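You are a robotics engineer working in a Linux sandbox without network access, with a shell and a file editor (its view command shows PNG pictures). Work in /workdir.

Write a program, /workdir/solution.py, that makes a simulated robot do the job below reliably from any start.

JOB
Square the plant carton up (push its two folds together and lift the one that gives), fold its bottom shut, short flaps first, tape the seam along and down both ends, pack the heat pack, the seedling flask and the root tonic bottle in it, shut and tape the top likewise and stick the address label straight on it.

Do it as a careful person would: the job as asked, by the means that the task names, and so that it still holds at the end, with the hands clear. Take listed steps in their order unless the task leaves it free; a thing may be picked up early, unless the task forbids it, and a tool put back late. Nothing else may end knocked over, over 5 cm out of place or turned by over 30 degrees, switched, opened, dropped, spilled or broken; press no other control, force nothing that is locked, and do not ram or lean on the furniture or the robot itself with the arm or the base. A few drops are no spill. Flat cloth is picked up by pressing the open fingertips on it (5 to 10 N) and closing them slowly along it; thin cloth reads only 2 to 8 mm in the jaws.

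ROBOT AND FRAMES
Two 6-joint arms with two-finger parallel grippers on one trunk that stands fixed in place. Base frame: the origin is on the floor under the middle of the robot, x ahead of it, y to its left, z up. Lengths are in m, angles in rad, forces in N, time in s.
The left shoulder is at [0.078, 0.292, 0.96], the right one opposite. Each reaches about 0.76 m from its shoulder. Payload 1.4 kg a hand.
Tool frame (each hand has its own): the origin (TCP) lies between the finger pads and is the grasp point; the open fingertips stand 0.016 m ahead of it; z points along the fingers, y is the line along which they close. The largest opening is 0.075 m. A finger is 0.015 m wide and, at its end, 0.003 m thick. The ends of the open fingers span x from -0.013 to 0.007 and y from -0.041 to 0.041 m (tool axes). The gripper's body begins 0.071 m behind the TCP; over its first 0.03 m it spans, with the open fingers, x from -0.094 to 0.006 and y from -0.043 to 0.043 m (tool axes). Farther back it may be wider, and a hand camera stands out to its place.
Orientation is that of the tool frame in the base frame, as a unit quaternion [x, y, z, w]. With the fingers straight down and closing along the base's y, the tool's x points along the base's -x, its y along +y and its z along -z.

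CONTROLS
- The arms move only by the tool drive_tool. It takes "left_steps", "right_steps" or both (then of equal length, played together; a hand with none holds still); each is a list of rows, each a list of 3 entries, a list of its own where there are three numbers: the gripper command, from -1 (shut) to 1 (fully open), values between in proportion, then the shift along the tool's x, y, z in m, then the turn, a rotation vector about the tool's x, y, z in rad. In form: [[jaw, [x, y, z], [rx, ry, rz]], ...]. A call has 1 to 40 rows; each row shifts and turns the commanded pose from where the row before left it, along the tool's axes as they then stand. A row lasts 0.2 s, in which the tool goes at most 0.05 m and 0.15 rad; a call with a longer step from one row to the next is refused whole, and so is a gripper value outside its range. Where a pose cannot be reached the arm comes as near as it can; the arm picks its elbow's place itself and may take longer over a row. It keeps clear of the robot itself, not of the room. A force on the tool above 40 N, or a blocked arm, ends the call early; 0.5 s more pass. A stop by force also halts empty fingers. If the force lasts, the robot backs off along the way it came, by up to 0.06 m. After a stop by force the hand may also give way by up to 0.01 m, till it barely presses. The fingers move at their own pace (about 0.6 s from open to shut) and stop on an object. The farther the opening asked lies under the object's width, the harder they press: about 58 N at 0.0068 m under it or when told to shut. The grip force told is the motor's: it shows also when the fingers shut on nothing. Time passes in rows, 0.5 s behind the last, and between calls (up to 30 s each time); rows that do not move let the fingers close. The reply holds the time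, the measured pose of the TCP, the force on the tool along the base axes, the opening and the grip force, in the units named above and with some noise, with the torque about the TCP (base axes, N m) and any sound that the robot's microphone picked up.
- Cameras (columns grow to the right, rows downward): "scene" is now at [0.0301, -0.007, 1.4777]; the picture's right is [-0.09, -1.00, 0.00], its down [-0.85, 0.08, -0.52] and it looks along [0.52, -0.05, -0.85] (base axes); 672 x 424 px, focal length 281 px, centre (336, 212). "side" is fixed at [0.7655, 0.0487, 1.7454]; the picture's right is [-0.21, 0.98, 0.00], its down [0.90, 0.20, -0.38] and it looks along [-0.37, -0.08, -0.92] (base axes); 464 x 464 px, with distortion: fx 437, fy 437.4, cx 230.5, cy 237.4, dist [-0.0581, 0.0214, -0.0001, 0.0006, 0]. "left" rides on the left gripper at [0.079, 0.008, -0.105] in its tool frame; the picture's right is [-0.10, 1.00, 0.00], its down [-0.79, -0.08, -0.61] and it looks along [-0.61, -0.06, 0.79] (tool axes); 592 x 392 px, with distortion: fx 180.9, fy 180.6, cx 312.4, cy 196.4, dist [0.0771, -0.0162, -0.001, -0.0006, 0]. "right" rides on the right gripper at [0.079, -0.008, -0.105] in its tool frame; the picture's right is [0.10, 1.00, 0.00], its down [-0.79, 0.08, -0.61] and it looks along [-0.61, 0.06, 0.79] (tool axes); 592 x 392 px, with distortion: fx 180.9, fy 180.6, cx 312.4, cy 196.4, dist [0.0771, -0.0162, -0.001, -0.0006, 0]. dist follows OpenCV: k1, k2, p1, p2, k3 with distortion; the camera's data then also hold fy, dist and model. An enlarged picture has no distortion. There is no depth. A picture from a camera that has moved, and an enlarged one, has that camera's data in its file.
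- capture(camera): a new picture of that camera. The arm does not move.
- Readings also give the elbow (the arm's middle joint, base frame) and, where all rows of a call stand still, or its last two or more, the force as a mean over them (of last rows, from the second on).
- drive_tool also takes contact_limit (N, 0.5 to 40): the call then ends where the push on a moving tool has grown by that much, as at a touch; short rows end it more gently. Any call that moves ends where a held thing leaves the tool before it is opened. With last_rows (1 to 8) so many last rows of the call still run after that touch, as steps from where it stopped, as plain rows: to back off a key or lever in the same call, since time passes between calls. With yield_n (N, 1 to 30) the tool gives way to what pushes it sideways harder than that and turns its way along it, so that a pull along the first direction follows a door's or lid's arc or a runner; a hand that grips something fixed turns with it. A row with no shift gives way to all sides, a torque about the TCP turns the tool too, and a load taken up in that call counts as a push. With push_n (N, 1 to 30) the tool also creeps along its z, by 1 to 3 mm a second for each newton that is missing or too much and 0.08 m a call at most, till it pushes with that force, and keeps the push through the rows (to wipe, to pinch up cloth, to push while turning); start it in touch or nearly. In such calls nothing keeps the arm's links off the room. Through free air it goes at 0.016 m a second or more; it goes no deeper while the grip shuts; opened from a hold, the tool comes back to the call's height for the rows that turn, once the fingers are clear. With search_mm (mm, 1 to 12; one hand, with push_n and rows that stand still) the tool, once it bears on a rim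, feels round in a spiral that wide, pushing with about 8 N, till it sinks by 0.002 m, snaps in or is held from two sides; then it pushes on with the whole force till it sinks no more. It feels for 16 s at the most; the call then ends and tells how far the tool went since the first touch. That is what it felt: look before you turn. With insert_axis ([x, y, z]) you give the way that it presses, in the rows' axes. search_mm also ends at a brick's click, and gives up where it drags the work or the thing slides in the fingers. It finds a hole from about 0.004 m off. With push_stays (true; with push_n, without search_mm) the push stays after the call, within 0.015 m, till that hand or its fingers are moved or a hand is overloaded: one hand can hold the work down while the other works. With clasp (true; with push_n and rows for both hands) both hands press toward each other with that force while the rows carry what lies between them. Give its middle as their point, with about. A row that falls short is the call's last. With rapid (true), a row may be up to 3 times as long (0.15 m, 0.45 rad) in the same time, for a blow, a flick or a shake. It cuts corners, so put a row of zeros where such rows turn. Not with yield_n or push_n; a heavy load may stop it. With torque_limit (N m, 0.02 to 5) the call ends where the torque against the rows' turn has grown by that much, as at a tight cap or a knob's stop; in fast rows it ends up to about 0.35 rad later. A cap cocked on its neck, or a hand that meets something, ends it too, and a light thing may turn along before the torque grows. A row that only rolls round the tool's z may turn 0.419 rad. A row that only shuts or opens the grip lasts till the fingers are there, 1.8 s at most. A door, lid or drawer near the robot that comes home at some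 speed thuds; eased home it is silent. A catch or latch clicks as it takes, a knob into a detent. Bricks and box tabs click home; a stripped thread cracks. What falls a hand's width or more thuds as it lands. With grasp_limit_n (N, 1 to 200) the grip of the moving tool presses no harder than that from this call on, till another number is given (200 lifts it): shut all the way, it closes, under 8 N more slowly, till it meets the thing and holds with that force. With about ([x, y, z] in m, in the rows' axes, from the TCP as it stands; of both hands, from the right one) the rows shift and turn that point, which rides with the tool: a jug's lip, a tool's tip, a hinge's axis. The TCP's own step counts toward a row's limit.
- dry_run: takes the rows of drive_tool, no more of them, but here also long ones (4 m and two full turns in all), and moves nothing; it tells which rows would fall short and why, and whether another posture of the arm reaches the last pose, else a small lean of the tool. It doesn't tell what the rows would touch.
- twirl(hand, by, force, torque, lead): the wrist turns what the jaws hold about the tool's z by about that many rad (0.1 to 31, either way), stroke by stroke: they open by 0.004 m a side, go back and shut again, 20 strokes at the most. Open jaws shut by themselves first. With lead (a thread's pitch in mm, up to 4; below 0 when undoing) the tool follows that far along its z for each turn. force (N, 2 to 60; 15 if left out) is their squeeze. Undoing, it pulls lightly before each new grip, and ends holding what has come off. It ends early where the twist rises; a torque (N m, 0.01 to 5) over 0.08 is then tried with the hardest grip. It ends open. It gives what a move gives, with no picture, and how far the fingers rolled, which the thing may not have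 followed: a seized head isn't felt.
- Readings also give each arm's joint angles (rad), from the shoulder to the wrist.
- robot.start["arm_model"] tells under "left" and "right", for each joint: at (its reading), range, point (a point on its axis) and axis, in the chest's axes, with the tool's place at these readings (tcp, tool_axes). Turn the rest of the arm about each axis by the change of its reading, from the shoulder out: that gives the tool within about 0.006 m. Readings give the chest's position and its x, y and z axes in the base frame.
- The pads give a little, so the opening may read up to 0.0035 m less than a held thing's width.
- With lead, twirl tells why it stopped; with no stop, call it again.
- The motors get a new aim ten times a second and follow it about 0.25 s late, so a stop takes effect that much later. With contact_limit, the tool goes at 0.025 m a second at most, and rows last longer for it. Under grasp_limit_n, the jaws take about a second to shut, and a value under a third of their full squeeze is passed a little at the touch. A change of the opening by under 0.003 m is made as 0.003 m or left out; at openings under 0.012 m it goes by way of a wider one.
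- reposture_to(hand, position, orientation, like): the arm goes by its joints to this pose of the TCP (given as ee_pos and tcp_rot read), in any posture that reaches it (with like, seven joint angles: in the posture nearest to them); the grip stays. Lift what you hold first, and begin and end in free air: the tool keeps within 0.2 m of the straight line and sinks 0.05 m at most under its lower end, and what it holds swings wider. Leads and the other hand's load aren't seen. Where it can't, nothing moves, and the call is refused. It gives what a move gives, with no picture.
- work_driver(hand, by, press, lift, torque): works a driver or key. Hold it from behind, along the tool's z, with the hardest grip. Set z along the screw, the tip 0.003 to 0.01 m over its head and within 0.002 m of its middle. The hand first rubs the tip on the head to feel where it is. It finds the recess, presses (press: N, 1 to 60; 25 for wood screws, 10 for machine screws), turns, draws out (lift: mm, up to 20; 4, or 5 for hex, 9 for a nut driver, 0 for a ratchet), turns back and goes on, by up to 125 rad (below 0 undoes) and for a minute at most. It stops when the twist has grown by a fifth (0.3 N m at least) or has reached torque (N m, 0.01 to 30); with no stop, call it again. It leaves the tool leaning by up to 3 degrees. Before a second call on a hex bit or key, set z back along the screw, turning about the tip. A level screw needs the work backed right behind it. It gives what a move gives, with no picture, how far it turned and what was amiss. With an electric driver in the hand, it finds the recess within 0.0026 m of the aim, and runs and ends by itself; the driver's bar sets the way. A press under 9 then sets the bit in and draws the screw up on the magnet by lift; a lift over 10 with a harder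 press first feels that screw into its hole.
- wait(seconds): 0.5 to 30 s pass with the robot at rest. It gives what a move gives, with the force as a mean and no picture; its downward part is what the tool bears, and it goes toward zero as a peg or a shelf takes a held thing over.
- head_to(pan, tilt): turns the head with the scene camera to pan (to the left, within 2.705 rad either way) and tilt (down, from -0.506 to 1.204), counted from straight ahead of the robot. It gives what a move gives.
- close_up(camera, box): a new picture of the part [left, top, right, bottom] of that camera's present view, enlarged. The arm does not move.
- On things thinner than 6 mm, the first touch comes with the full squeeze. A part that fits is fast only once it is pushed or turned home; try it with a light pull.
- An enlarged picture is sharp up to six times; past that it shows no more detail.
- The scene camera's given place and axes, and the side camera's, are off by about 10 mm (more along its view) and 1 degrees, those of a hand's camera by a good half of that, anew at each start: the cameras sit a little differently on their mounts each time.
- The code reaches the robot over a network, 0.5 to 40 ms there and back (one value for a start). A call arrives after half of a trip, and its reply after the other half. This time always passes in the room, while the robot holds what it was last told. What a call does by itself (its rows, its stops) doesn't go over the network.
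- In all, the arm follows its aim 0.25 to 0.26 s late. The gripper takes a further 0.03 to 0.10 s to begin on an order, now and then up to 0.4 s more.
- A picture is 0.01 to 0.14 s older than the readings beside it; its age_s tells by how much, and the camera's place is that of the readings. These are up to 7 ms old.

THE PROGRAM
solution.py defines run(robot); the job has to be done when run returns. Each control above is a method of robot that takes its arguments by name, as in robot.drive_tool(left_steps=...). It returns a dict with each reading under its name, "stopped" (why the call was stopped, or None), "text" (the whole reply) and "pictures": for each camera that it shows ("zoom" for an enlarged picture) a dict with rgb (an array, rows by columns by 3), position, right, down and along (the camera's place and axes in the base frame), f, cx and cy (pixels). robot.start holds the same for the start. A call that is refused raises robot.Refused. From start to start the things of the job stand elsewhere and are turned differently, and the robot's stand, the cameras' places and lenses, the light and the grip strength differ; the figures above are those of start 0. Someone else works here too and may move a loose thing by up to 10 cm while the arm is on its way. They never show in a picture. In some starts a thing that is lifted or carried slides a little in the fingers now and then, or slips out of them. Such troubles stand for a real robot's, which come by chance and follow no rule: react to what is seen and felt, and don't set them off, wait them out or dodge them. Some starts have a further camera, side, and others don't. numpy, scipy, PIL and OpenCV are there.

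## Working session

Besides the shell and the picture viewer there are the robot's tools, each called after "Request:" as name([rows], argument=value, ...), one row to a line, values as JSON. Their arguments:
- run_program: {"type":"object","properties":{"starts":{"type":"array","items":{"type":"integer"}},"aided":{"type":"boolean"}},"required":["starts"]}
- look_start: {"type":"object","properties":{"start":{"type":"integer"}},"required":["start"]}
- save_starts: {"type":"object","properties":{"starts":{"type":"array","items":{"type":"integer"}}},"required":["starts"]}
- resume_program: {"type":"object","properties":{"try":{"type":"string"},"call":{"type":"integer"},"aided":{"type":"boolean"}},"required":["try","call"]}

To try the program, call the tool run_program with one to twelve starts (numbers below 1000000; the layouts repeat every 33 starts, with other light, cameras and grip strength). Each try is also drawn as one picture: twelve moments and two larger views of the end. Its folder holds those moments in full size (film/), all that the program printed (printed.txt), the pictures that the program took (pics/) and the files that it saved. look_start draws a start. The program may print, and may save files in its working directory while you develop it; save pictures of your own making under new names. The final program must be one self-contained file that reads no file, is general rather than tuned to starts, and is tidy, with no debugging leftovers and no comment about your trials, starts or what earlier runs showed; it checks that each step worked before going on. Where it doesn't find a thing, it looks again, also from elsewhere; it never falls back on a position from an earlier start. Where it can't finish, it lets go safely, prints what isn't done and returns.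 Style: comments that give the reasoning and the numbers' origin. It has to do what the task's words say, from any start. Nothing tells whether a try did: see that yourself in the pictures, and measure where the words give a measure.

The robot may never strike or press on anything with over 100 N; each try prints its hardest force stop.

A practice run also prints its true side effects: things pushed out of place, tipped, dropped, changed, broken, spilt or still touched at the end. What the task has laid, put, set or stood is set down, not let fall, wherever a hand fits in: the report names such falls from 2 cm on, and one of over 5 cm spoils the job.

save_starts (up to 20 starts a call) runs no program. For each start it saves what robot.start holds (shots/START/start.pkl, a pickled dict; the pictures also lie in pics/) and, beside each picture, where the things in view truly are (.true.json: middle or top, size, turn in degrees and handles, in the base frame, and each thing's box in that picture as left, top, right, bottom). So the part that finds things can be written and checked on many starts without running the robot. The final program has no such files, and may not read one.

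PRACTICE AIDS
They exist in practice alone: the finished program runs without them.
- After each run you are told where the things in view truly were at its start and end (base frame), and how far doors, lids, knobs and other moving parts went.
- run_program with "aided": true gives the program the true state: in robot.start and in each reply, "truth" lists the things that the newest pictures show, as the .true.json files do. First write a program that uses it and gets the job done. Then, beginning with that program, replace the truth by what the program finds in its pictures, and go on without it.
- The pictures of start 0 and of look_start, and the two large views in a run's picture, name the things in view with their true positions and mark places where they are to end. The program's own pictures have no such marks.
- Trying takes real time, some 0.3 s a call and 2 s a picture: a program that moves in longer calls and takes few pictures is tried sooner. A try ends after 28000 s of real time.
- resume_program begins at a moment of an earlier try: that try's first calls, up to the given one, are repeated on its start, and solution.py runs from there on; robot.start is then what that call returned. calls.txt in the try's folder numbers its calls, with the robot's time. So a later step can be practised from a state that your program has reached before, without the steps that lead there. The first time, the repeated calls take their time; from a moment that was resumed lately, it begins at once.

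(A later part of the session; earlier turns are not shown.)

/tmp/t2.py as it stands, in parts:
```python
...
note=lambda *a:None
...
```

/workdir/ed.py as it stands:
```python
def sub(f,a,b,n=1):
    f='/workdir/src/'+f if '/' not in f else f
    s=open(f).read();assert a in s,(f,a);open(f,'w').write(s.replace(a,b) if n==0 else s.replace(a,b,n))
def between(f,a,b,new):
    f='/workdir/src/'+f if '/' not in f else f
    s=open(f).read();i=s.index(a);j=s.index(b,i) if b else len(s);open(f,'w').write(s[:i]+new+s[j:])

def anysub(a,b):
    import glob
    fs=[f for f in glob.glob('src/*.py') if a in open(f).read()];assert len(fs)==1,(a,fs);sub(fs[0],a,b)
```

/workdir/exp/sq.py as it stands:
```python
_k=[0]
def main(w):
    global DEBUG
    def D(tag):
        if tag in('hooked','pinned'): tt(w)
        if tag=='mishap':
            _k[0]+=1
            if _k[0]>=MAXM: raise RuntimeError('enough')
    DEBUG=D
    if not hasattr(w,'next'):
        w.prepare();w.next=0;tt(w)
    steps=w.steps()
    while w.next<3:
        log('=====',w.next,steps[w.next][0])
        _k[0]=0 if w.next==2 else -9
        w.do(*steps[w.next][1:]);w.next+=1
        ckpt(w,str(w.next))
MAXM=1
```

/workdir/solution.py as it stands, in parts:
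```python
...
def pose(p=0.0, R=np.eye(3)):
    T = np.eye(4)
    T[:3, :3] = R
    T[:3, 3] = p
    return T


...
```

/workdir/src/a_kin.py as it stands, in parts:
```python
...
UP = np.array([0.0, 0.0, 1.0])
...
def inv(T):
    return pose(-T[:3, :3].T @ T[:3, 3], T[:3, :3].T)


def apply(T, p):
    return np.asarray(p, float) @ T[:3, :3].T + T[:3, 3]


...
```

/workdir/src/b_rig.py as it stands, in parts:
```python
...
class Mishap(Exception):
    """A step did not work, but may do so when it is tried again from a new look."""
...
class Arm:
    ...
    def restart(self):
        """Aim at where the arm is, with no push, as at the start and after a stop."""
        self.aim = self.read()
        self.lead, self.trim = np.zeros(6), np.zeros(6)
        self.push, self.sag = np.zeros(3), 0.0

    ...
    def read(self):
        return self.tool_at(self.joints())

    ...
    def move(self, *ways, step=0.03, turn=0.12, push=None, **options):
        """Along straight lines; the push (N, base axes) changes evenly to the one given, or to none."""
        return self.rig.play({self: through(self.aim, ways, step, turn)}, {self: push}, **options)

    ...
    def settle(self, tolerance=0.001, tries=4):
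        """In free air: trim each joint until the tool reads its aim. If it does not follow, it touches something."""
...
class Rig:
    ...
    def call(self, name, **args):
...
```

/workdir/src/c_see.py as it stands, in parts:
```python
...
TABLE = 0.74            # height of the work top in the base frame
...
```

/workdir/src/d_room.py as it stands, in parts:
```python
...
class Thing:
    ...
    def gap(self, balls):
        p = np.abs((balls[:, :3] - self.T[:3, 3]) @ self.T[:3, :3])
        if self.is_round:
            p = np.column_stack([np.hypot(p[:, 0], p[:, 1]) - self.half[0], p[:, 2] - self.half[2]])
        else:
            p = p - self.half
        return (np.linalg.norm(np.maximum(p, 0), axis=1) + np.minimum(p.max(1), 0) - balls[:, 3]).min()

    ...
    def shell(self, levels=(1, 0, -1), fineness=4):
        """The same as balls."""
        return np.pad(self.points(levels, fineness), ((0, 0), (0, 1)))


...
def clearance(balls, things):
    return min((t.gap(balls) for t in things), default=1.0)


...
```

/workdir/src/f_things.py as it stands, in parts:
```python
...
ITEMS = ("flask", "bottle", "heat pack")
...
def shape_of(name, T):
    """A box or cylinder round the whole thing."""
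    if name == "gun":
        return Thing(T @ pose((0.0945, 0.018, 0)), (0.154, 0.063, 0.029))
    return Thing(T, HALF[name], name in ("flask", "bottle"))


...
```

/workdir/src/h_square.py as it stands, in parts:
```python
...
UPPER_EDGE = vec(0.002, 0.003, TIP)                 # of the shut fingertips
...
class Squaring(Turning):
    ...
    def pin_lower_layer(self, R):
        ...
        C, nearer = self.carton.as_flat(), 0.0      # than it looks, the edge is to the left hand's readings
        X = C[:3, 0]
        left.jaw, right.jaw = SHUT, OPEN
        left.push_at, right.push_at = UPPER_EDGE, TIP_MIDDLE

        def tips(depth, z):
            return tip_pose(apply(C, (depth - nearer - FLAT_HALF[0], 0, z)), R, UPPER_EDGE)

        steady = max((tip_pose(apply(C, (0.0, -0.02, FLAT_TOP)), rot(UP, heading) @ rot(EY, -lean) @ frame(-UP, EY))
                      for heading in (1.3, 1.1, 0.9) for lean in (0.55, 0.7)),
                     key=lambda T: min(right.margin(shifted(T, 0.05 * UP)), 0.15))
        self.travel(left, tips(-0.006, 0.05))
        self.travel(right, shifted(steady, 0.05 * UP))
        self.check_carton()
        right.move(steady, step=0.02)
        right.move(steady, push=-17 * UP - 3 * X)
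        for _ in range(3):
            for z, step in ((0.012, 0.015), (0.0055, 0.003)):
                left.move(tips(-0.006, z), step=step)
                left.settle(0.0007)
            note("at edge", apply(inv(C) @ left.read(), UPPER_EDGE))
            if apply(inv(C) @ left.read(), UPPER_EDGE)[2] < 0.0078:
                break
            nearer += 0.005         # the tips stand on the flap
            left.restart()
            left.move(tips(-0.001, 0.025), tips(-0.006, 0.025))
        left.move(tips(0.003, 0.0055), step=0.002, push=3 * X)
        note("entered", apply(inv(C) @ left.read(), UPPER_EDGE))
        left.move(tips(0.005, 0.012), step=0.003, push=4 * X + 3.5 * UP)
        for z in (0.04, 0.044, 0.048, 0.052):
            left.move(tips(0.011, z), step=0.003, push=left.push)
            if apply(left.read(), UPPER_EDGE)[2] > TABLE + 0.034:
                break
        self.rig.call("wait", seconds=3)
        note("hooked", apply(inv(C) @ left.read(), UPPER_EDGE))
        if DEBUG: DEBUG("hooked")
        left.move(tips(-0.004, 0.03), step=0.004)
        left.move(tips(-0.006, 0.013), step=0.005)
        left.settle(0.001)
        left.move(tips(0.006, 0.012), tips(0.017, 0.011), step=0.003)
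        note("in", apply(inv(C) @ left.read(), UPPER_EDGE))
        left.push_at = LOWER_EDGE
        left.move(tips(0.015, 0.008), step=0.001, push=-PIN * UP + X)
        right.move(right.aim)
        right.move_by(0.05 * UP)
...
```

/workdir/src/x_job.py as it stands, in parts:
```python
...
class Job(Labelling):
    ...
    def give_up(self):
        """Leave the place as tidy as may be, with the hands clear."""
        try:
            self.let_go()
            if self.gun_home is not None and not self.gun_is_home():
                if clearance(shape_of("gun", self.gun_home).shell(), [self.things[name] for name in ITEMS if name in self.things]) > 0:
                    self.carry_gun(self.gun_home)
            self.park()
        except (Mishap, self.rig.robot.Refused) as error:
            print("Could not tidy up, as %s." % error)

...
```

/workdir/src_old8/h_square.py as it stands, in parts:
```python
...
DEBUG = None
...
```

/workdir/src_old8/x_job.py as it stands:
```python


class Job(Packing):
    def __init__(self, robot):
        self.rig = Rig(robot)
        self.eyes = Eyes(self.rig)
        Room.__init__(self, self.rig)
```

```bash
cd /workdir; ls runs/182*; for d in runs/182_*; do echo == $d; grep -n -A30 "===== 2" $d/log.txt | cut -c1-220 | head -40; done; sed -n 1,85p src/x_job.py
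```

```text
runs/182_start368:
calls.txt
ck_1.pkl
ck_2.pkl
film
film.png
log.txt
pics
printed.txt
rec.pkl
solution.py
v_048_heat.pkl
v_049_heat.pkl
v_053_flas.pkl
v_054_flas.pkl
v_055_flas.pkl
v_058_bott.pkl
v_059_bott.pkl
v_062_gun.pkl
v_063_gun.pkl
v_068_labe.pkl
v_069_labe.pkl
v_070_labe.pkl
v_072_gun.pkl
v_075_gun.pkl
v_099_bott.pkl
v_101_bott.pkl
v_124_flas.pkl
v_126_flas.pkl
v_147_heat.pkl
v_150_heat.pkl
v_171_heat.pkl
v_177_heat.pkl

runs/182_start373:
calls.txt
ck_1.pkl
ck_2.pkl
film
film.png
log.txt
pics
printed.txt
rec.pkl
solution.py
v_048_heat.pkl
v_049_heat.pkl
v_053_flas.pkl
v_058_bott.pkl
v_059_bott.pkl
v_062_gun.pkl
v_063_gun.pkl
v_068_labe.pkl
v_069_labe.pkl
v_071_gun.pkl
v_073_gun.pkl
v_095_bott.pkl
v_097_bott.pkl
v_118_heat.pkl
v_123_heat.pkl
v_144_flas.pkl
v_146_flas.pkl
== runs/182_start368
90:===== 2 square the carton up
91-[194] flat [0.4349 0.0798 0.3408] [0.505  0.0998 0.05  ]
92-[194] slide flat [0, 0] 0.007163489946148016
93-[197] carton False [0.4374 0.0792 0.7461] 2.0 [34694] fill 0.996 off 0.0036
94-[200] behind [array([ 0.0065, -0.0019,  0.    ]), array([ 0.0008,  0.0029, -0.    ])]
95-[207] flat [0.504  0.0989 0.0796] [0.505  0.1014 0.05  ]
96-[210] carton False [0.509  0.0996 0.7461] 2.0 [52225] fill 0.995 off 0.0079
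97-[222] at edge [-0.1365 -0.0017  0.0065]
98-[223] entered [-0.1255 -0.0017  0.0084]
99-[226] hooked [-0.1092 -0.0015  0.0538]
100-   T  [0.501, 0.172, 0.742] -86.0 0 {'Kb': 0.5, 'Kt': 0.0, 'bw': 178.0, 'Fb': 0.0, 'Ft': 0.0, 'Lb': 0.4, 'Lt': 0.0, 'lw': 2.0}
101-   I heat pack [0.597, 0.44, 0.751] y121 t0; flask [0.457, 0.494, 0.779] y142 t0; bottle [0.375, 0.494, 0.781] y119 t0; label [0.459, -0.228, 0.815] y-71 t0;
102-[232] in [-0.1227  0.0001  0.0115]
103-[237] pinned depth -0.0012 z 0.0001 (np.float64(0.004048201013243727), np.float64(0.002927011771856007))
104-   T  [0.501, 0.172, 0.744] -86.0 1 {'Kb': 3.0, 'Kt': 0.0, 'bw': 178.0, 'Fb': 0.2, 'Ft': 0.0, 'Lb': 0.2, 'Lt': 0.0, 'lw': 2.0}
105-   I heat pack [0.597, 0.44, 0.751] y121 t0; flask [0.457, 0.494, 0.779] y142 t0; bottle [0.375, 0.494, 0.781] y119 t0; label [0.459, -0.228, 0.815] y-71 t0;
106-[237] MISHAP the fingertips did not get into the carton
107-Traceback (most recent call last):
108-  File "solution.py", line 3117, in do
109-    step()
110-    ~~~~^^
111-  File "solution.py", line 2128, in square_up
112-    self.pin_lower_layer(self.entry_axes(self.carton.as_flat()))
113-    ~~~~~~~~~~~~~~~~~~~~^^^^^^^^^^^^^^^^^^^^^^^^^^^^^^^^^^^^^^^^
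114-  File "solution.py", line 2059, in pin_lower_layer
115-    raise Mishap("the fingertips did not get into the carton")
116-<run_path>.Mishap: the fingertips did not get into the carton
117-
118-During handling of the above exception, another exception occurred:
119-
120-Traceback (most recent call last):
== runs/182_start373
74:===== 2 square the carton up
75-[173] flat [0.4633 0.0519 0.0189] [0.505  0.0794 0.05  ]
76-[173] slide flat [0, 0] 0.007163489946148016
77-[176] carton False [0.4658 0.0532 0.7461] 2.0 [46769] fill 0.993 off 0.0025
78-[179] behind [array([ 0.0046, -0.0037,  0.    ]), array([ 0.004 ,  0.0007, -0.    ])]
79-[186] flat [0.5021 0.0756 0.0064] [0.505  0.0806 0.05  ]
80-[189] carton False [0.499  0.0775 0.7461] 2.0 [48706] fill 0.994 off 0.0041
81-[201] at edge [-0.1374 -0.0003  0.0061]
82-[202] entered [-0.1292 -0.0003  0.0059]
83-[205] hooked [-0.1065 -0.0058  0.0565]
84-   T  [0.507, 0.154, 0.742] -90.0 0 {'Kb': -1.2, 'Kt': -0.0, 'bw': 178.0, 'Fb': 0.0, 'Ft': 0.0, 'Lb': 0.4, 'Lt': -0.0, 'lw': 2.0, 'Rb': -0.1}
85-   I heat pack [0.556, 0.49, 0.751] y23 t0; flask [0.335, 0.45, 0.779] y119 t0; bottle [0.396, 0.491, 0.781] y-65 t0; label [0.493, -0.239, 0.815] y-84 t0;
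86-[212] in [-0.1274  0.0012  0.0094]
87-[217] pinned depth -0.0067 z -0.0010 (np.float64(0.004584929033078947), np.float64(0.0008647652368568435))
88-   T  [0.508, 0.154, 0.744] -90.0 1 {'Kb': 3.4, 'Kt': 0.0, 'bw': 178.0, 'Fb': 0.1, 'Ft': 0.0, 'Lb': 0.3, 'Lt': 0.0, 'lw': 2.0, 'Rb': -2.8}
89-   I heat pack [0.556, 0.49, 0.751] y23 t0; flask [0.335, 0.45, 0.779] y119 t0; bottle [0.396, 0.491, 0.781] y-65 t0; label [0.493, -0.239, 0.815] y-84 t0;
90-[217] MISHAP the fingertips did not get into the carton
91-Traceback (most recent call last):
92-  File "solution.py", line 3117, in do
93-    step()
94-    ~~~~^^
95-  File "solution.py", line 2128, in square_up
96-    self.pin_lower_layer(self.entry_axes(self.carton.as_flat()))
97-    ~~~~~~~~~~~~~~~~~~~~^^^^^^^^^^^^^^^^^^^^^^^^^^^^^^^^^^^^^^^^
98-  File "solution.py", line 2059, in pin_lower_layer
99-    raise Mishap("the fingertips did not get into the carton")
100-<run_path>.Mishap: the fingertips did not get into the carton
101-
102-During handling of the above exception, another exception occurred:
103-
104-Traceback (most recent call last):


# ------------------------------------------------------------- the whole job

class Job(Labelling):
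    def __init__(self, robot):
        self.rig = Rig(robot)
        self.eyes = Eyes(self.rig)
        Room.__init__(self, self.rig)
        self.gun_home, self.lost, self.free_up_to, self.taped = None, None, math.inf, set()
        self.put_at, self.label_misses, self.label_is_down = {}, 0, False

    def prepare(self):
        rig = self.rig
        rig.call("head_to", pan=0.1, tilt=1.0)
        rig.play({arm: arm.arc(PARK[arm.hand]) for arm in rig.arms})
        if not any(calibrate(rig, self.eyes) for _ in range(3)):
            raise Mishap("the cameras cannot be matched to the flat carton")
        self.set_carton(lying(flat_pose(*see_flat(self.eyes)[0]), FLAT_ANGLE))
        self.set_table(*find_table(self.eyes.look()))
        for name in PARTS:
            self.search(name)

    def draw_back(self, arm):
        """Take the push off, let go of the carton, rise clear of it and draw away from the other arm."""
        arm.restart()
        if arm.load not in (None, "label") and self.has_lost(arm):
            self.lost = (arm.load, arm.aim @ inv(self.taken[1]))
            self.laid(arm, self.lost[1])
        if apart(arm.aim, PARK[arm.hand])[0] < 0.03:
            return
        arm.move(arm.aim)
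        if arm.load is None:
            arm.grip(max(arm.jaw, jaw_for(arm.opening() + 0.012)))
            for back in (0.035, 0.015, 0.015):        # a finger that stayed under a flap would take the carton along
                way_out = lean_in(arm, arm.aim @ pose((0, 0, -back)))
                if back < 0.02 and (self.carton.gaps(self.balls(arm)[:FINGER_BALLS]).min() > 0.015 or self.gap(arm, way_out, ("carton",)) < 0):
                    break
                arm.move(way_out, step=0.012)
        for _ in range(10):
            is_clear = clearance(self.balls(arm), self.things.values()) > 0.02
            if is_clear and balls_gap(self.balls(arm), self.beside(arm)) > 0.07:
                break
            arm.move(lean_in(arm, shifted(arm.aim, 0.025 * (SIDE[arm.hand] * EY if is_clear else UP))))

    def let_go(self):
        """Draw the hands back and put down what the left one holds."""
        for arm in self.rig.arms:
            self.draw_back(arm)
        self.park(self.rig.right)
        if self.rig.left.load:
            self.rig.left.confirm_told()
        if self.rig.left.load == "gun":
            self.lay_gun(*self.taken)
        elif self.rig.left.load:
            self.set_down(self.rig.left.load, *self.taken, 0.06)

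    def recover(self):
        self.let_go()
        self.doubt_flaps()
        is_tube = abs(self.carton.T[2, 2]) < 0.5 and not self.taped
        self.look_round(shear=is_tube and self.carton.angle > rad(10))
        if self.lost:
            self.find_lost(*self.lost)
            self.lost = None

    def do(self, step, has_worked):
        """Every step starts from what is seen, so after a mishap it can simply be begun again."""
        mishap = None
        for _ in range(7):
            try:
                if mishap:
                    self.recover()
                if not has_worked():
                    step()
                    self.look_round()
                if has_worked():
                    return
                raise Mishap("it did not work")
            except (Mishap, self.rig.robot.Refused) as error:
                mishap = error
                note("MISHAP", str(error)[:150])
                if DEBUG: DEBUG("mishap")
        raise mishap
```

```bash
cd /workdir; for f in runs/17[345]_*/log.txt; do echo -n "$(basename $(dirname $f)) "; grep -E "at edge|entered|hooked|pinned depth" $f | head -12 | sed 's/^[0-9. ]*//' | cut -c1-44 | tr '\n' '|'; echo; done | cut -c1-260
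```

```text
173_start319 [216] at edge [-0.1374  0.0016  0.0047]|[217] entered [-0.1315  0.0011  0.0055]|[221] hooked [-0.1255  0.0026  0.0343]|[230] pinned depth 0.0015 z -0.0033 (np.floa|
173_start320 [206] at edge [-0.136  -0.0002  0.007 ]|[207] entered [-0.1317 -0.0005  0.0072]|[213] hooked [-0.1256  0.0013  0.036 ]|[225] pinned depth 0.0014 z -0.0003 (np.floa|
173_start321 [232] at edge [-0.1376 -0.0006  0.0056]|[233] entered [-0.1273  0.0014  0.0063]|[238] hooked [-0.1211  0.0026  0.038 ]|[247] pinned depth 0.0045 z -0.0018 (np.floa|
173_start322 [214] at edge [-0.138   0.0007  0.0049]|[215] entered [-0.1291 -0.0021  0.0059]|[219] hooked [-0.1231 -0.0015  0.0346]|[229] pinned depth 0.0013 z -0.0042 (np.floa|
173_start323 [210] at edge [-0.1369  0.      0.0048]|[211] entered [-0.1293 -0.0022  0.0061]|[215] hooked [-0.1225  0.0001  0.0365]|[225] pinned depth 0.0038 z -0.0045 (np.floa|
173_start324 [209] at edge [-0.1358  0.0005  0.0057]|[210] entered [-0.1298  0.0004  0.0067]|[215] hooked [-0.1235  0.0005  0.0378]|[223] pinned depth 0.0031 z -0.0032 (np.floa|
173_start326 [201] at edge [-0.1371 -0.0003  0.0059]|[202] entered [-0.13   -0.0002  0.0069]|[207] hooked [-0.1235  0.0016  0.0357]|[216] pinned depth 0.0015 z -0.0016 (np.floa|
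173_start327 [211] at edge [-0.1374 -0.0008  0.007 ]|[212] entered [-0.1333  0.0005  0.0068]|[217] hooked [-0.1259  0.0018  0.0363]|[226] pinned depth 0.0018 z 0.0009 (np.float|
173_start328 [228] at edge [-0.1373 -0.0004  0.0052]|[229] entered [-0.1318 -0.001   0.0061]|[234] hooked [-0.1245  0.0005  0.0367]|[245] pinned depth 0.0038 z -0.0026 (np.floa|
173_start329 [296] at edge [-0.1369 -0.0001  0.0058]|[297] entered [-0.1297 -0.0015  0.0073]|[301] hooked [-0.1232 -0.0004  0.0359]|[310] pinned depth 0.0026 z -0.0017 (np.floa|
173_start330 [203] at edge [-0.1366  0.0026  0.0057]|[204] entered [-0.1266 -0.0018  0.0061]|[208] hooked [-0.1206 -0.0012  0.0349]|[220] pinned depth 0.0060 z -0.0043 (np.floa|
173_start331 [210] at edge [-0.1384  0.0008  0.0052]|[211] entered [-0.1305 -0.0002  0.0062]|[216] hooked [-0.1247  0.001   0.0367]|[228] pinned depth 0.0049 z -0.0029 (np.floa|
174_start332 [230] at edge [-0.1369 -0.0021  0.0063]|[231] entered [-0.1255 -0.0025  0.0078]|[234] hooked [-0.1067 -0.0045  0.0559]|[273] at edge [-0.1367  0.003   0.0048]|[274] entered [-0.1249  0.0001  0.0061]|[278] hooked [-0.1197  0.0014  0.0363]|[290] pin
174_start333 [219] at edge [-0.1371 -0.0005  0.005 ]|[220] entered [-0.1244 -0.0007  0.0071]|[224] hooked [-0.1184  0.      0.0364]|[236] pinned depth 0.0083 z -0.0032 (np.floa|
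174_start334 [194] at edge [-0.1379 -0.0011  0.0057]|[195] entered [-0.1277  0.0035  0.0058]|[200] hooked [-0.1203  0.0056  0.0369]|[211] pinned depth 0.0080 z -0.0021 (np.floa|
174_start335 [196] at edge [-0.1373 -0.0004  0.005 ]|[197] entered [-0.1271 -0.001   0.0073]|[200] hooked [-0.1222 -0.0009  0.0342]|[212] pinned depth 0.0058 z -0.0016 (np.floa|
174_start336 [213] at edge [-0.1363 -0.0006  0.0066]|[214] entered [-0.1291 -0.0009  0.007 ]|[218] hooked [-0.1227  0.0034  0.0359]|[228] pinned depth 0.0052 z 0.0017 (np.float|
174_start337 [213] at edge [-0.1363  0.0008  0.0049]|[214] entered [-0.1242  0.0011  0.0077]|[218] hooked [-0.1187  0.0019  0.0366]|[227] pinned depth 0.0056 z -0.0017 (np.floa|
174_start338 [209] at edge [-0.1355  0.0003  0.0056]|[210] entered [-0.126   0.0007  0.0058]|[214] hooked [-0.1201  0.0012  0.0355]|[222] pinned depth 0.0040 z -0.0048 (np.floa|
174_start339 [234] at edge [-0.1368  0.0004  0.005 ]|[235] entered [-0.1272 -0.0023  0.0055]|[239] hooked [-0.1206 -0.0011  0.0371]|[249] pinned depth 0.0043 z -0.0041 (np.floa|
174_start340 [263] at edge [-0.1367  0.0002  0.0055]|[264] entered [-0.1265 -0.0024  0.0065]|[268] hooked [-0.114  0.003  0.055]|[280] pinned depth 0.0051 z -0.0050 (np.floa|
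174_start341 [202] at edge [-0.1374 -0.0013  0.0058]|[203] entered [-0.128  -0.0012  0.0069]|[207] hooked [-0.1225 -0.0007  0.0349]|[215] pinned depth 0.0072 z -0.0032 (np.floa|
174_start342 [236] at edge [-0.1373  0.0002  0.0043]|[237] entered [-0.1262  0.0001  0.0061]|[242] hooked [-0.1192  0.0005  0.0384]|[251] pinned depth 0.0079 z -0.0040 (np.floa|
174_start343 [204] at edge [-0.1366  0.001   0.0046]|[205] entered [-0.1287  0.0012  0.0059]|[210] hooked [-0.1229  0.0017  0.0357]|[220] pinned depth 0.0041 z -0.0039 (np.floa|
175_start344 [208] at edge [-0.1377 -0.0003  0.0053]|[209] entered [-0.1273 -0.0016  0.0063]|[213] hooked [-0.1209 -0.001   0.0375]|[222] pinned depth 0.0061 z -0.0040 (np.floa|
175_start345 [217] at edge [-0.1362  0.0004  0.0066]|[218] entered [-0.1288  0.0014  0.0067]|[223] hooked [-0.1231  0.0021  0.0355]|[232] pinned depth 0.0051 z 0.0001 (np.float|
175_start346 [231] at edge [-0.1371 -0.0016  0.0054]|[232] entered [-0.1318  0.0024  0.0045]|[237] hooked [-0.1242  0.0063  0.036 ]|[247] pinned depth -0.0020 z 0.0018 (np.floa|[284] at edge [-0.1337 -0.0008  0.0159]|[295] at edge [-0.1416 -0.0003  0.0063]|[29
175_start347 [218] at edge [-0.137  -0.0001  0.0053]|[219] entered [-0.1279  0.0014  0.0061]|[224] hooked [-0.1208  0.0022  0.0371]|[233] pinned depth 0.0081 z -0.0014 (np.floa|
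175_start348 [213] at edge [-0.1361 -0.002   0.0064]|[214] entered [-0.1285 -0.0038  0.0078]|[218] hooked [-0.1234 -0.0019  0.0378]|[230] pinned depth 0.0023 z -0.0039 (np.floa|
175_start349 [223] at edge [-0.1369 -0.0015  0.0064]|[224] entered [-0.1288  0.0013  0.0069]|[229] hooked [-0.1224  0.0029  0.036 ]|[241] pinned depth 0.0047 z -0.0006 (np.floa|
175_start350 [205] at edge [-0.1367 -0.0002  0.0051]|[206] entered [-0.1269 -0.0016  0.0082]|[210] hooked [-0.1218 -0.001   0.0345]|[220] pinned depth 0.0044 z -0.0015 (np.floa|
175_start351 [211] at edge [-0.1385  0.0026  0.0052]|[212] entered [-0.1291 -0.0012  0.0069]|[216] hooked [-0.1226 -0.0006  0.0378]|[228] pinned depth 0.0043 z -0.0028 (np.floa|
175_start352 [211] at edge [-0.1353 -0.0006  0.0069]|[212] entered [-0.1284 -0.0018  0.0062]|[217] hooked [-0.1211 -0.0008  0.0392]|[226] pinned depth 0.0070 z -0.0041 (np.floa|
175_start353 [226] at edge [-0.1373 -0.0019  0.0069]|[227] entered [-0.1332 -0.0003  0.0071]|[233] hooked [-0.1267  0.0051  0.0358]|[245] pinned depth -0.0003 z 0.0001 (np.floa|[269] at edge [-0.1353 -0.0022  0.0155]|[280] at edge [-0.1413  0.0002  0.0069]|[28
175_start354 [230] at edge [-0.1378  0.0003  0.0058]|[231] entered [-0.1291  0.0023  0.0087]|[236] hooked [-0.1237  0.0034  0.0364]|[246] pinned depth 0.0026 z -0.0027 (np.floa|
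175_start355 [206] at edge [-0.1369 -0.0016  0.0058]|[207] entered [-0.1266 -0.002   0.0078]|[211] hooked [-0.1209 -0.0015  0.0361]|[223] pinned depth 0.0043 z -0.0031 (np.floa|
```

```bash
cd /workdir; grep -n "def settle" -A22 src/*.py | cut -d- -f3- | cut -c1-170; grep -n "def restart" -A8 src/*.py | cut -d- -f3-; grep -n "^FLAT_TOP\|^FLAT_HALF" src/*.py; grep -n "def gap(" -A8 src/*.py | cut -d- -f3- | head -14; grep -n "def shell" -A8 src/*.py | cut -d- -f3-; grep -n "def shape_of" -A8 src/*.py | cut -d- -f3-; cat mk
```

```text
src/b_rig.py:162:    def settle(self, tolerance=0.001, tries=4):
        """In free air: trim each joint until the tool reads its aim. If it does not follow, it touches something."""
        before = math.inf
        for _ in range(tries):
            d, a = apart(self.read(), self.aim)
            if d < tolerance and a < 12 * tolerance or d > max(0.007, 0.8 * before):
                break
            before = d
            error = self.solve(self.aim)[0] - self.joints()
            off = np.abs(error) > tolerance * vec(1, 1, 1, 2, 2, 5)
            self.lead = np.where(off, 0.8 * LAG * np.sign(error), self.lead)
            self.trim = np.clip(self.trim + np.where(off, error, 0) * 0.9, -0.1, 0.1)
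            self.rig.play({self: [self.aim]}, {self: self.push})


class Rig:
    """The robot with its two arms and its last readings."""

    def __init__(self, robot):
        self.robot = robot
        self.reply, self.sounds = robot.start, ""
        self.left, self.right = self.arms = [Arm(self, hand) for hand in HANDS]

src/b_rig.py:58:    def restart(self):
        """Aim at where the arm is, with no push, as at the start and after a stop."""
        self.aim = self.read()
        self.lead, self.trim = np.zeros(6), np.zeros(6)
        self.push, self.sag = np.zeros(3), 0.0

    def go_to(self, T):
        """Give the commanded motor pose outright."""
        self.told, self.told_is_sure = T, True
src/c_see.py:140:FLAT_HALF = ((HEIGHT + 2 * FLAP) / 2, (LENGTH + WIDTH) / 2)
src/c_see.py:141:FLAT_TOP = 0.0125
src/d_room.py:51:    def gap(self, balls):
        p = np.abs((balls[:, :3] - self.T[:3, 3]) @ self.T[:3, :3])
        if self.is_round:
            p = np.column_stack([np.hypot(p[:, 0], p[:, 1]) - self.half[0], p[:, 2] - self.half[2]])
        else:
            p = p - self.half
        return (np.linalg.norm(np.maximum(p, 0), axis=1) + np.minimum(p.max(1), 0) - balls[:, 3]).min()

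    def points(self, levels=(1, -1), fineness=1):

src/g_job.py:39:    def gap(self, *args):
        return self.gaps(*args).min()

    def travel(self, arm, T, skip=()):

        """The same as balls."""
        return np.pad(self.points(levels, fineness), ((0, 0), (0, 1)))


# The robot's own platform, head pole and arm columns, fitted to what dry_run refuses.
OWN_BODY = [Thing(pose((0.0, 0.0, 0.75)), (0.16, 0.48, 0.10)), Thing(pose((0.0, 0.0, 1.1)), (0.045, 0.045, 0.5), True)]
OWN_COLUMNS = [Thing(pose((BASE_X, s * BASE_Y, 0.9)), (0.045, 0.045, 0.13), True) for s in (1, -1)]

src/f_things.py:55:def shape_of(name, T):
    """A box or cylinder round the whole thing."""
    if name == "gun":
        return Thing(T @ pose((0.0945, 0.018, 0)), (0.154, 0.063, 0.029))
    return Thing(T, HALF[name], name in ("flask", "bottle"))


def ramp(value, off, on):
    return np.clip((value - off) / (on - off), 0, 1)
#!/usr/bin/env python3
# usage: mk exp/file.py [RUN ckpt]  -> dev solution.py (optionally with the state of a checkpoint)
import sys,glob,pickle,os
os.chdir('/workdir')
s=''.join(open(f).read() for f in sorted(glob.glob('src/[a-y]_*.py')))+open('src/dev.py').read()
if len(sys.argv)>2:
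    d=glob.glob('runs/%03d_start%s'%(int(sys.argv[2]),sys.argv[4] if len(sys.argv)>4 else '*'))[0];b=open(d+'/ck_%s.pkl'%sys.argv[3],'rb').read()
    s+='_STATE=%r\n'%b; print('resume try',d,'call',pickle.loads(b)[0])
s+=open(sys.argv[1]).read()
compile(s,'solution.py','exec');open('solution.py','w').write(s)
```

```bash
cd /workdir; cp -r src src_old26; cat > /tmp/e1.py <<'EOF'
exec(open('ed.py').read())
sub('h_square.py','''        for _ in range(3):
            for z, step in ((0.012, 0.015), (0.0055, 0.003)):
                left.move(tips(-0.006, z), step=step)
                left.settle(0.0007)
            note("at edge", apply(inv(C) @ left.read(), UPPER_EDGE))
            if apply(inv(C) @ left.read(), UPPER_EDGE)[2] < 0.0078:
                break
            nearer += 0.005         # the tips stand on the flap
            left.restart()
            left.move(tips(-0.001, 0.025), tips(-0.006, 0.025))
        left.move(tips(0.003, 0.0055), step=0.002, push=3 * X)
        note("entered", apply(inv(C) @ left.read(), UPPER_EDGE))
        left.move(tips(0.005, 0.012), step=0.003, push=4 * X + 3.5 * UP)
        for z in (0.04, 0.044, 0.048, 0.052):
            left.move(tips(0.011, z), step=0.003, push=left.push)
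            if apply(left.read(), UPPER_EDGE)[2] > TABLE + 0.034:
                break
        self.rig.call("wait", seconds=3)
        note("hooked", apply(inv(C) @ left.read(), UPPER_EDGE))
        if DEBUG: DEBUG("hooked")
''','''        # The tips may be some mm higher than they read, and then miss the gap: aimed lower, they slide along the table.
        for more in (0.0, 0.003, 0.006, 0.003):
            for _ in range(3):
                for z, step in ((0.012, 0.015), (0.0055, 0.003)):
                    left.move(tips(-0.006, z), step=step)
                    left.settle(0.0007)
                note("at edge", apply(inv(C) @ left.read(), UPPER_EDGE))
                if height() < 0.0078:
                    break
                nearer += 0.005         # the tips stand on the flap
                left.restart()
                left.move(tips(-0.001, 0.025), tips(-0.006, 0.025))
            if more:
                left.move(tips(-0.006, 0.0055 - more), step=0.001)
                note("lowered", apply(inv(C) @ left.read(), UPPER_EDGE))
            left.move(tips(0.003 + more / 2, 0.0055 - more), step=0.002, push=3 * X)
            note("entered", apply(inv(C) @ left.read(), UPPER_EDGE))
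            left.move(tips(0.005 + more / 2, 0.012), step=0.003, push=4 * X + 3.5 * UP)
            for z in (0.04, 0.044, 0.048, 0.052):
                left.move(tips(0.011 + more / 2, z), step=0.003, push=left.push)
                if height() > 0.034:
                    break
            self.rig.call("wait", seconds=3)
            note("hooked", apply(inv(C) @ left.read(), UPPER_EDGE))
            if DEBUG: DEBUG("hooked")
            if height() < 0.046:        # the flap's edge gets no higher than 0.04; free tips are pushed on to 0.055
                break
            left.move(tips(-0.006, 0.05))
        else:
            raise Mishap("the fingertips do not catch the upper flap")
''')
sub('h_square.py','''        steady = max((tip_pose''','''        def height():
            return apply(left.read(), UPPER_EDGE)[2] - TABLE

        steady = max((tip_pose''')
sub('x_job.py','''                if clearance(shape_of("gun", self.gun_home).shell(), [self.things[name] for name in ITEMS if name in self.things]) > 0:
''','''                if all(shape_of("gun", self.gun_home).gap(self.things[name].shell()) > 0 for name in ITEMS if name in self.things):
''')
EOF
python3 /tmp/e1.py; grep -n "def flat_pose" -A3 src/*.py; grep -n "def as_flat" -A6 src/*.py; grep -n "def points" -A12 src/d_room.py; sed -i 's/^MAXM=1/MAXM=2/' exp/sq.py; ./mk exp/sq.py 182 2 368
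```

```text
src/c_see.py:127:def flat_pose(x, y, yaw, z=TABLE):
src/c_see.py-128-    return pose((x, y, z), rot(UP, yaw))
src/c_see.py-129-
src/c_see.py-130-
src/f_carton.py:75:    def as_flat(self):
src/f_carton.py-76-        """While it lies on its front wall: the frame that it would have if it fell flat."""
src/f_carton.py-77-        R = self.T[:3, :3] @ LYING.T
src/f_carton.py-78-        p = apply(self.T, self.hinges()[0]) - FLAT_HALF[1] * R[:, 1]
src/f_carton.py-79-        return pose((*p[:2], TABLE), R)
src/f_carton.py-80-
src/f_carton.py-81-
59:    def points(self, levels=(1, -1), fineness=1):
60-        """Points round it, at these shares of its half height."""
61-        if self.is_round:
62-            ring = [(math.cos(a), math.sin(a)) for a in np.arange(20) * math.pi / 10]
63-        else:
64-            s = np.linspace(-1, 1, fineness + 1)
65-            ring = [(a, b) for a in s for b in s if 1 in (abs(a), abs(b))]
66-        return apply(self.T, np.array([(a, b, z) for z in levels for a, b in ring]) * self.half)
67-
68-    def shell(self, levels=(1, 0, -1), fineness=4):
69-        """The same as balls."""
70-        return np.pad(self.points(levels, fineness), ((0, 0), (0, 1)))
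71-
resume try runs/182_start368 call 192
```

Request:
resume_program(try="runs/182_start368", call=192, aided=true)

```text
start 368: the program ran to its end; ended at 405 s after 95 calls; force stops 0; side effects: none; picture: runs/183_start368/film.png
truly, at the start (base frame, m): plant carton middle [0.412, 0.149, 0.742], turned -71.0 degrees; heat pack middle [0.619, 0.342, 0.751], turned 127.0 degrees; plant carton inside top [0.365, 0.132, 0.818], turned -71.0 degrees; seedling flask middle [0.362, 0.359, 0.779], turned 118.0 degrees; root tonic bottle middle [0.492, 0.364, 0.781], turned 79.0 degrees; address label middle [0.459, -0.228, 0.815], turned -71.0 degrees; plant carton back bottom flap middle [0.373, -0.024, 0.751], turned to 0.0 degrees (shut 90.0, open 0.0); plant carton front bottom flap middle [0.324, 0.117, 0.742], turned to 0.0 degrees (shut 90.0, open 0.0); plant carton left bottom flap middle [0.316, 0.152, 0.748], turned to 0.0 degrees (shut 90.0, open 0.0); plant carton back wall middle [0.462, 0.007, 0.751], turned to 178.0 degrees (shut 90.0, open 0.0); plant carton left wall middle [0.4, 0.182, 0.748], turned to 2.0 degrees (shut 90.0, open 0.0); plant carton left top flap middle [0.485, 0.211, 0.748], turned to 0.0 degrees (shut 90.0, open 0.0); label feeder middle [0.484, -0.22, 0.777], turned -71.0 degrees; plant carton front top flap middle [0.501, 0.18, 0.742], turned to 0.0 degrees (shut 90.0, open 0.0); plant carton back top flap middle [0.55, 0.038, 0.751], turned to 0.0 degrees (shut 90.0, open 0.0); green tape gun middle [0.549, 0.476, 0.769], turned 1.0 degrees
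truly, at the end (base frame, m): plant carton middle [0.501, 0.175, 0.742], turned -86.0 degrees; heat pack middle [0.597, 0.44, 0.751], turned 121.0 degrees; plant carton inside top [0.451, 0.171, 0.819], turned -86.0 degrees; seedling flask middle [0.457, 0.494, 0.779], turned 142.0 degrees; root tonic bottle middle [0.375, 0.494, 0.781], turned 119.0 degrees; address label middle [0.459, -0.228, 0.815], turned -71.0 degrees; green tape gun middle [0.289, 0.733, 0.769], turned -24.0 degrees; parts block middle [0.408, -0.72, 0.748], turned -90.0 degrees; level float middle [0.408, -0.763, 0.789], turned -90.0 degrees; plant carton left bottom flap middle [0.403, 0.281, 0.819], turned to 0.4 degrees (shut 90.0, open 0.0); pot deck middle [0.518, -0.495, 0.754], turned -2.0 degrees; level tube middle [0.408, -0.812, 0.78], turned -90.0 degrees; plant carton left wall middle [0.493, 0.288, 0.819], turned to 90.9 degrees (shut 90.0, open 0.0); plant carton back bottom flap middle [0.407, 0.171, 0.901], turned to -8.1 degrees (shut 90.0, open 0.0)
truly, parts that move: plant carton back bottom flap turns from 90 (shut) to 0 (open) degrees: 0 at the start, -24.4 to 0.5 on the way, -8.1 at the end; plant carton front bottom flap turns from 90 (shut) to 0 (open) degrees: 0 at the start, -0.1 to 0.1 on the way, -0 at the end; plant carton left bottom flap turns from 90 (shut) to 0 (open) degrees: 0 at the start, 0 to 0.4 on the way, 0.4 at the end; plant carton back wall turns from 90 (shut) to 0 (open) degrees: 178 at the start, 45 to 178 on the way, 89.1 at the end; plant carton left wall turns from 90 (shut) to 0 (open) degrees: 2 at the start, 2 to 135 on the way, 90.9 at the end; plant carton left top flap turns from 90 (shut) to 0 (open) degrees: 0 at the start, 0 to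 0 on the way, 0 at the end; plant carton front top flap turns from 90 (shut) to 0 (open) degrees: 0 at the start, 0 to 0.1 on the way, 0.1 at the end; plant carton back top flap turns from 90 (shut) to 0 (open) degrees: 0 at the start, 0 to 0 on the way, 0 at the end
```

```bash
cd /workdir; grep -v "^   I" runs/183_start368/log.txt | cut -c1-170 | head -24; ./mk exp/sq.py 182 2 373
```

```text
===== 2 square the carton up
[194] flat [0.4349 0.0798 0.3409] [0.505  0.0998 0.05  ]
[194] slide flat [0, 0] 0.007163489946148016
[197] carton False [0.4368 0.0792 0.7461] 2.0 [35004] fill 0.995 off 0.0019
[200] behind [array([ 0.0061, -0.0029,  0.    ]), array([ 0.0006,  0.0023, -0.    ])]
[207] flat [0.5034 0.0987 0.0709] [0.505  0.1012 0.05  ]
[210] carton False [0.5059 0.1    0.7461] 2.0 [52579] fill 0.995 off 0.0035
[222] at edge [-0.1358  0.0015  0.0056]
[223] entered [-0.1263  0.0001  0.0077]
[226] hooked [-0.1094  0.0004  0.053 ]
   T  [0.501, 0.171, 0.742] -86.0 0 {'Kb': 0.5, 'Kt': 0.0, 'bw': 178.0, 'Fb': 0.0, 'Ft': 0.0, 'Lb': 0.4, 'Lt': 0.0, 'lw': 2.0}
[237] at edge [-0.138   0.0002  0.0036]
[238] lowered [-0.1374 -0.0021  0.0029]
[239] entered [-0.1249 -0.0031  0.0043]
[243] hooked [-0.1182 -0.0023  0.0371]
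   T  [0.501, 0.172, 0.742] -86.0 0 {'Kb': -24.4, 'Kt': 0.0, 'bw': 178.0, 'Fb': 0.0, 'Ft': 0.1, 'Lb': 0.4, 'Lt': 0.0, 'lw': 2.0}
[246] in [-0.1169 -0.0003  0.0071]
[251] pinned depth 0.0073 z -0.0047 (np.float64(0.0005324386860513119), np.float64(0.00047250336514974967))
   T  [0.501, 0.172, 0.742] -86.0 0 {'Kb': -8.5, 'Kt': 0.0, 'bw': 178.0, 'Fb': -0.1, 'Ft': 0.1, 'Lb': 0.4, 'Lt': 0.0, 'lw': 2.0, 'Rb': -0.1}
[251] lift 0.008 (np.float64(0.47123889803846897), 0.6)
[268] carton False [0.5038 0.1219 0.7952] 43.53944014698469 [60656, 60667] fill 0.944 off 0.0054
[268] overbend [0.5038 0.1219] 0 8 0.0034999999999999476
[268] carry 29 16 0.0028464936270777372
[268] carry 36 20 -0.007153506372922272
resume try runs/182_start373 call 171
```

```bash
cd /workdir; ./final; cp solution.py final_v6.py; diff final_v5.py final_v6.py; wc -l solution.py; python3 -c "
import solution as s, numpy as np
G=s.pose((0.549,0.476,0.769),np.eye(3))
for p in ((0.597,0.44,0.751),(0.619,0.342,0.751)):
    print(s.shape_of('gun',G).gap(s.shape_of('heat pack',s.pose(p,np.eye(3))).shell()))
"
```

```text
solution.py 3171 lines; longest 150
2007a2008,2010
>         def height():
>             return apply(left.read(), UPPER_EDGE)[2] - TABLE
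> 
2016,2029c2019,2039
<         for _ in range(3):
<             for z, step in ((0.012, 0.015), (0.0055, 0.003)):
<                 left.move(tips(-0.006, z), step=step)
<                 left.settle(0.0007)
<             if apply(inv(C) @ left.read(), UPPER_EDGE)[2] < 0.0078:
<                 break
<             nearer += 0.005         # the tips stand on the flap
<             left.restart()
<             left.move(tips(-0.001, 0.025), tips(-0.006, 0.025))
<         left.move(tips(0.003, 0.0055), step=0.002, push=3 * X)
<         left.move(tips(0.005, 0.012), step=0.003, push=4 * X + 3.5 * UP)
<         for z in (0.04, 0.044, 0.048, 0.052):
<             left.move(tips(0.011, z), step=0.003, push=left.push)
<             if apply(left.read(), UPPER_EDGE)[2] > TABLE + 0.034:
---
>         # The tips may be some mm higher than they read, and then miss the gap: aimed lower, they slide along the table.
>         for more in (0.0, 0.003, 0.006, 0.003):
>             for _ in range(3):
>                 for z, step in ((0.012, 0.015), (0.0055, 0.003)):
>                     left.move(tips(-0.006, z), step=step)
>                     left.settle(0.0007)
>                 if height() < 0.0078:
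>                     break
>                 nearer += 0.005         # the tips stand on the flap
>                 left.restart()
>                 left.move(tips(-0.001, 0.025), tips(-0.006, 0.025))
>             if more:
>                 left.move(tips(-0.006, 0.0055 - more), step=0.001)
>             left.move(tips(0.003 + more / 2, 0.0055 - more), step=0.002, push=3 * X)
>             left.move(tips(0.005 + more / 2, 0.012), step=0.003, push=4 * X + 3.5 * UP)
>             for z in (0.04, 0.044, 0.048, 0.052):
>                 left.move(tips(0.011 + more / 2, z), step=0.003, push=left.push)
>                 if height() > 0.034:
>                     break
>             self.rig.call("wait", seconds=3)
>             if height() < 0.046:        # the flap's edge gets no higher than 0.04; free tips are pushed on to 0.055
2031c2041,2043
<         self.rig.call("wait", seconds=3)
---
>             left.move(tips(-0.006, 0.05))
>         else:
>             raise Mishap("the fingertips do not catch the upper flap")
3083c3095
<                 if clearance(shape_of("gun", self.gun_home).shell(), [self.things[name] for name in ITEMS if name in self.things]) > 0:
---
>                 if all(shape_of("gun", self.gun_home).gap(self.things[name].shell()) > 0 for name in ITEMS if name in self.things):
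3171 solution.py
-0.021999999999999995
0.06399999999999995
```

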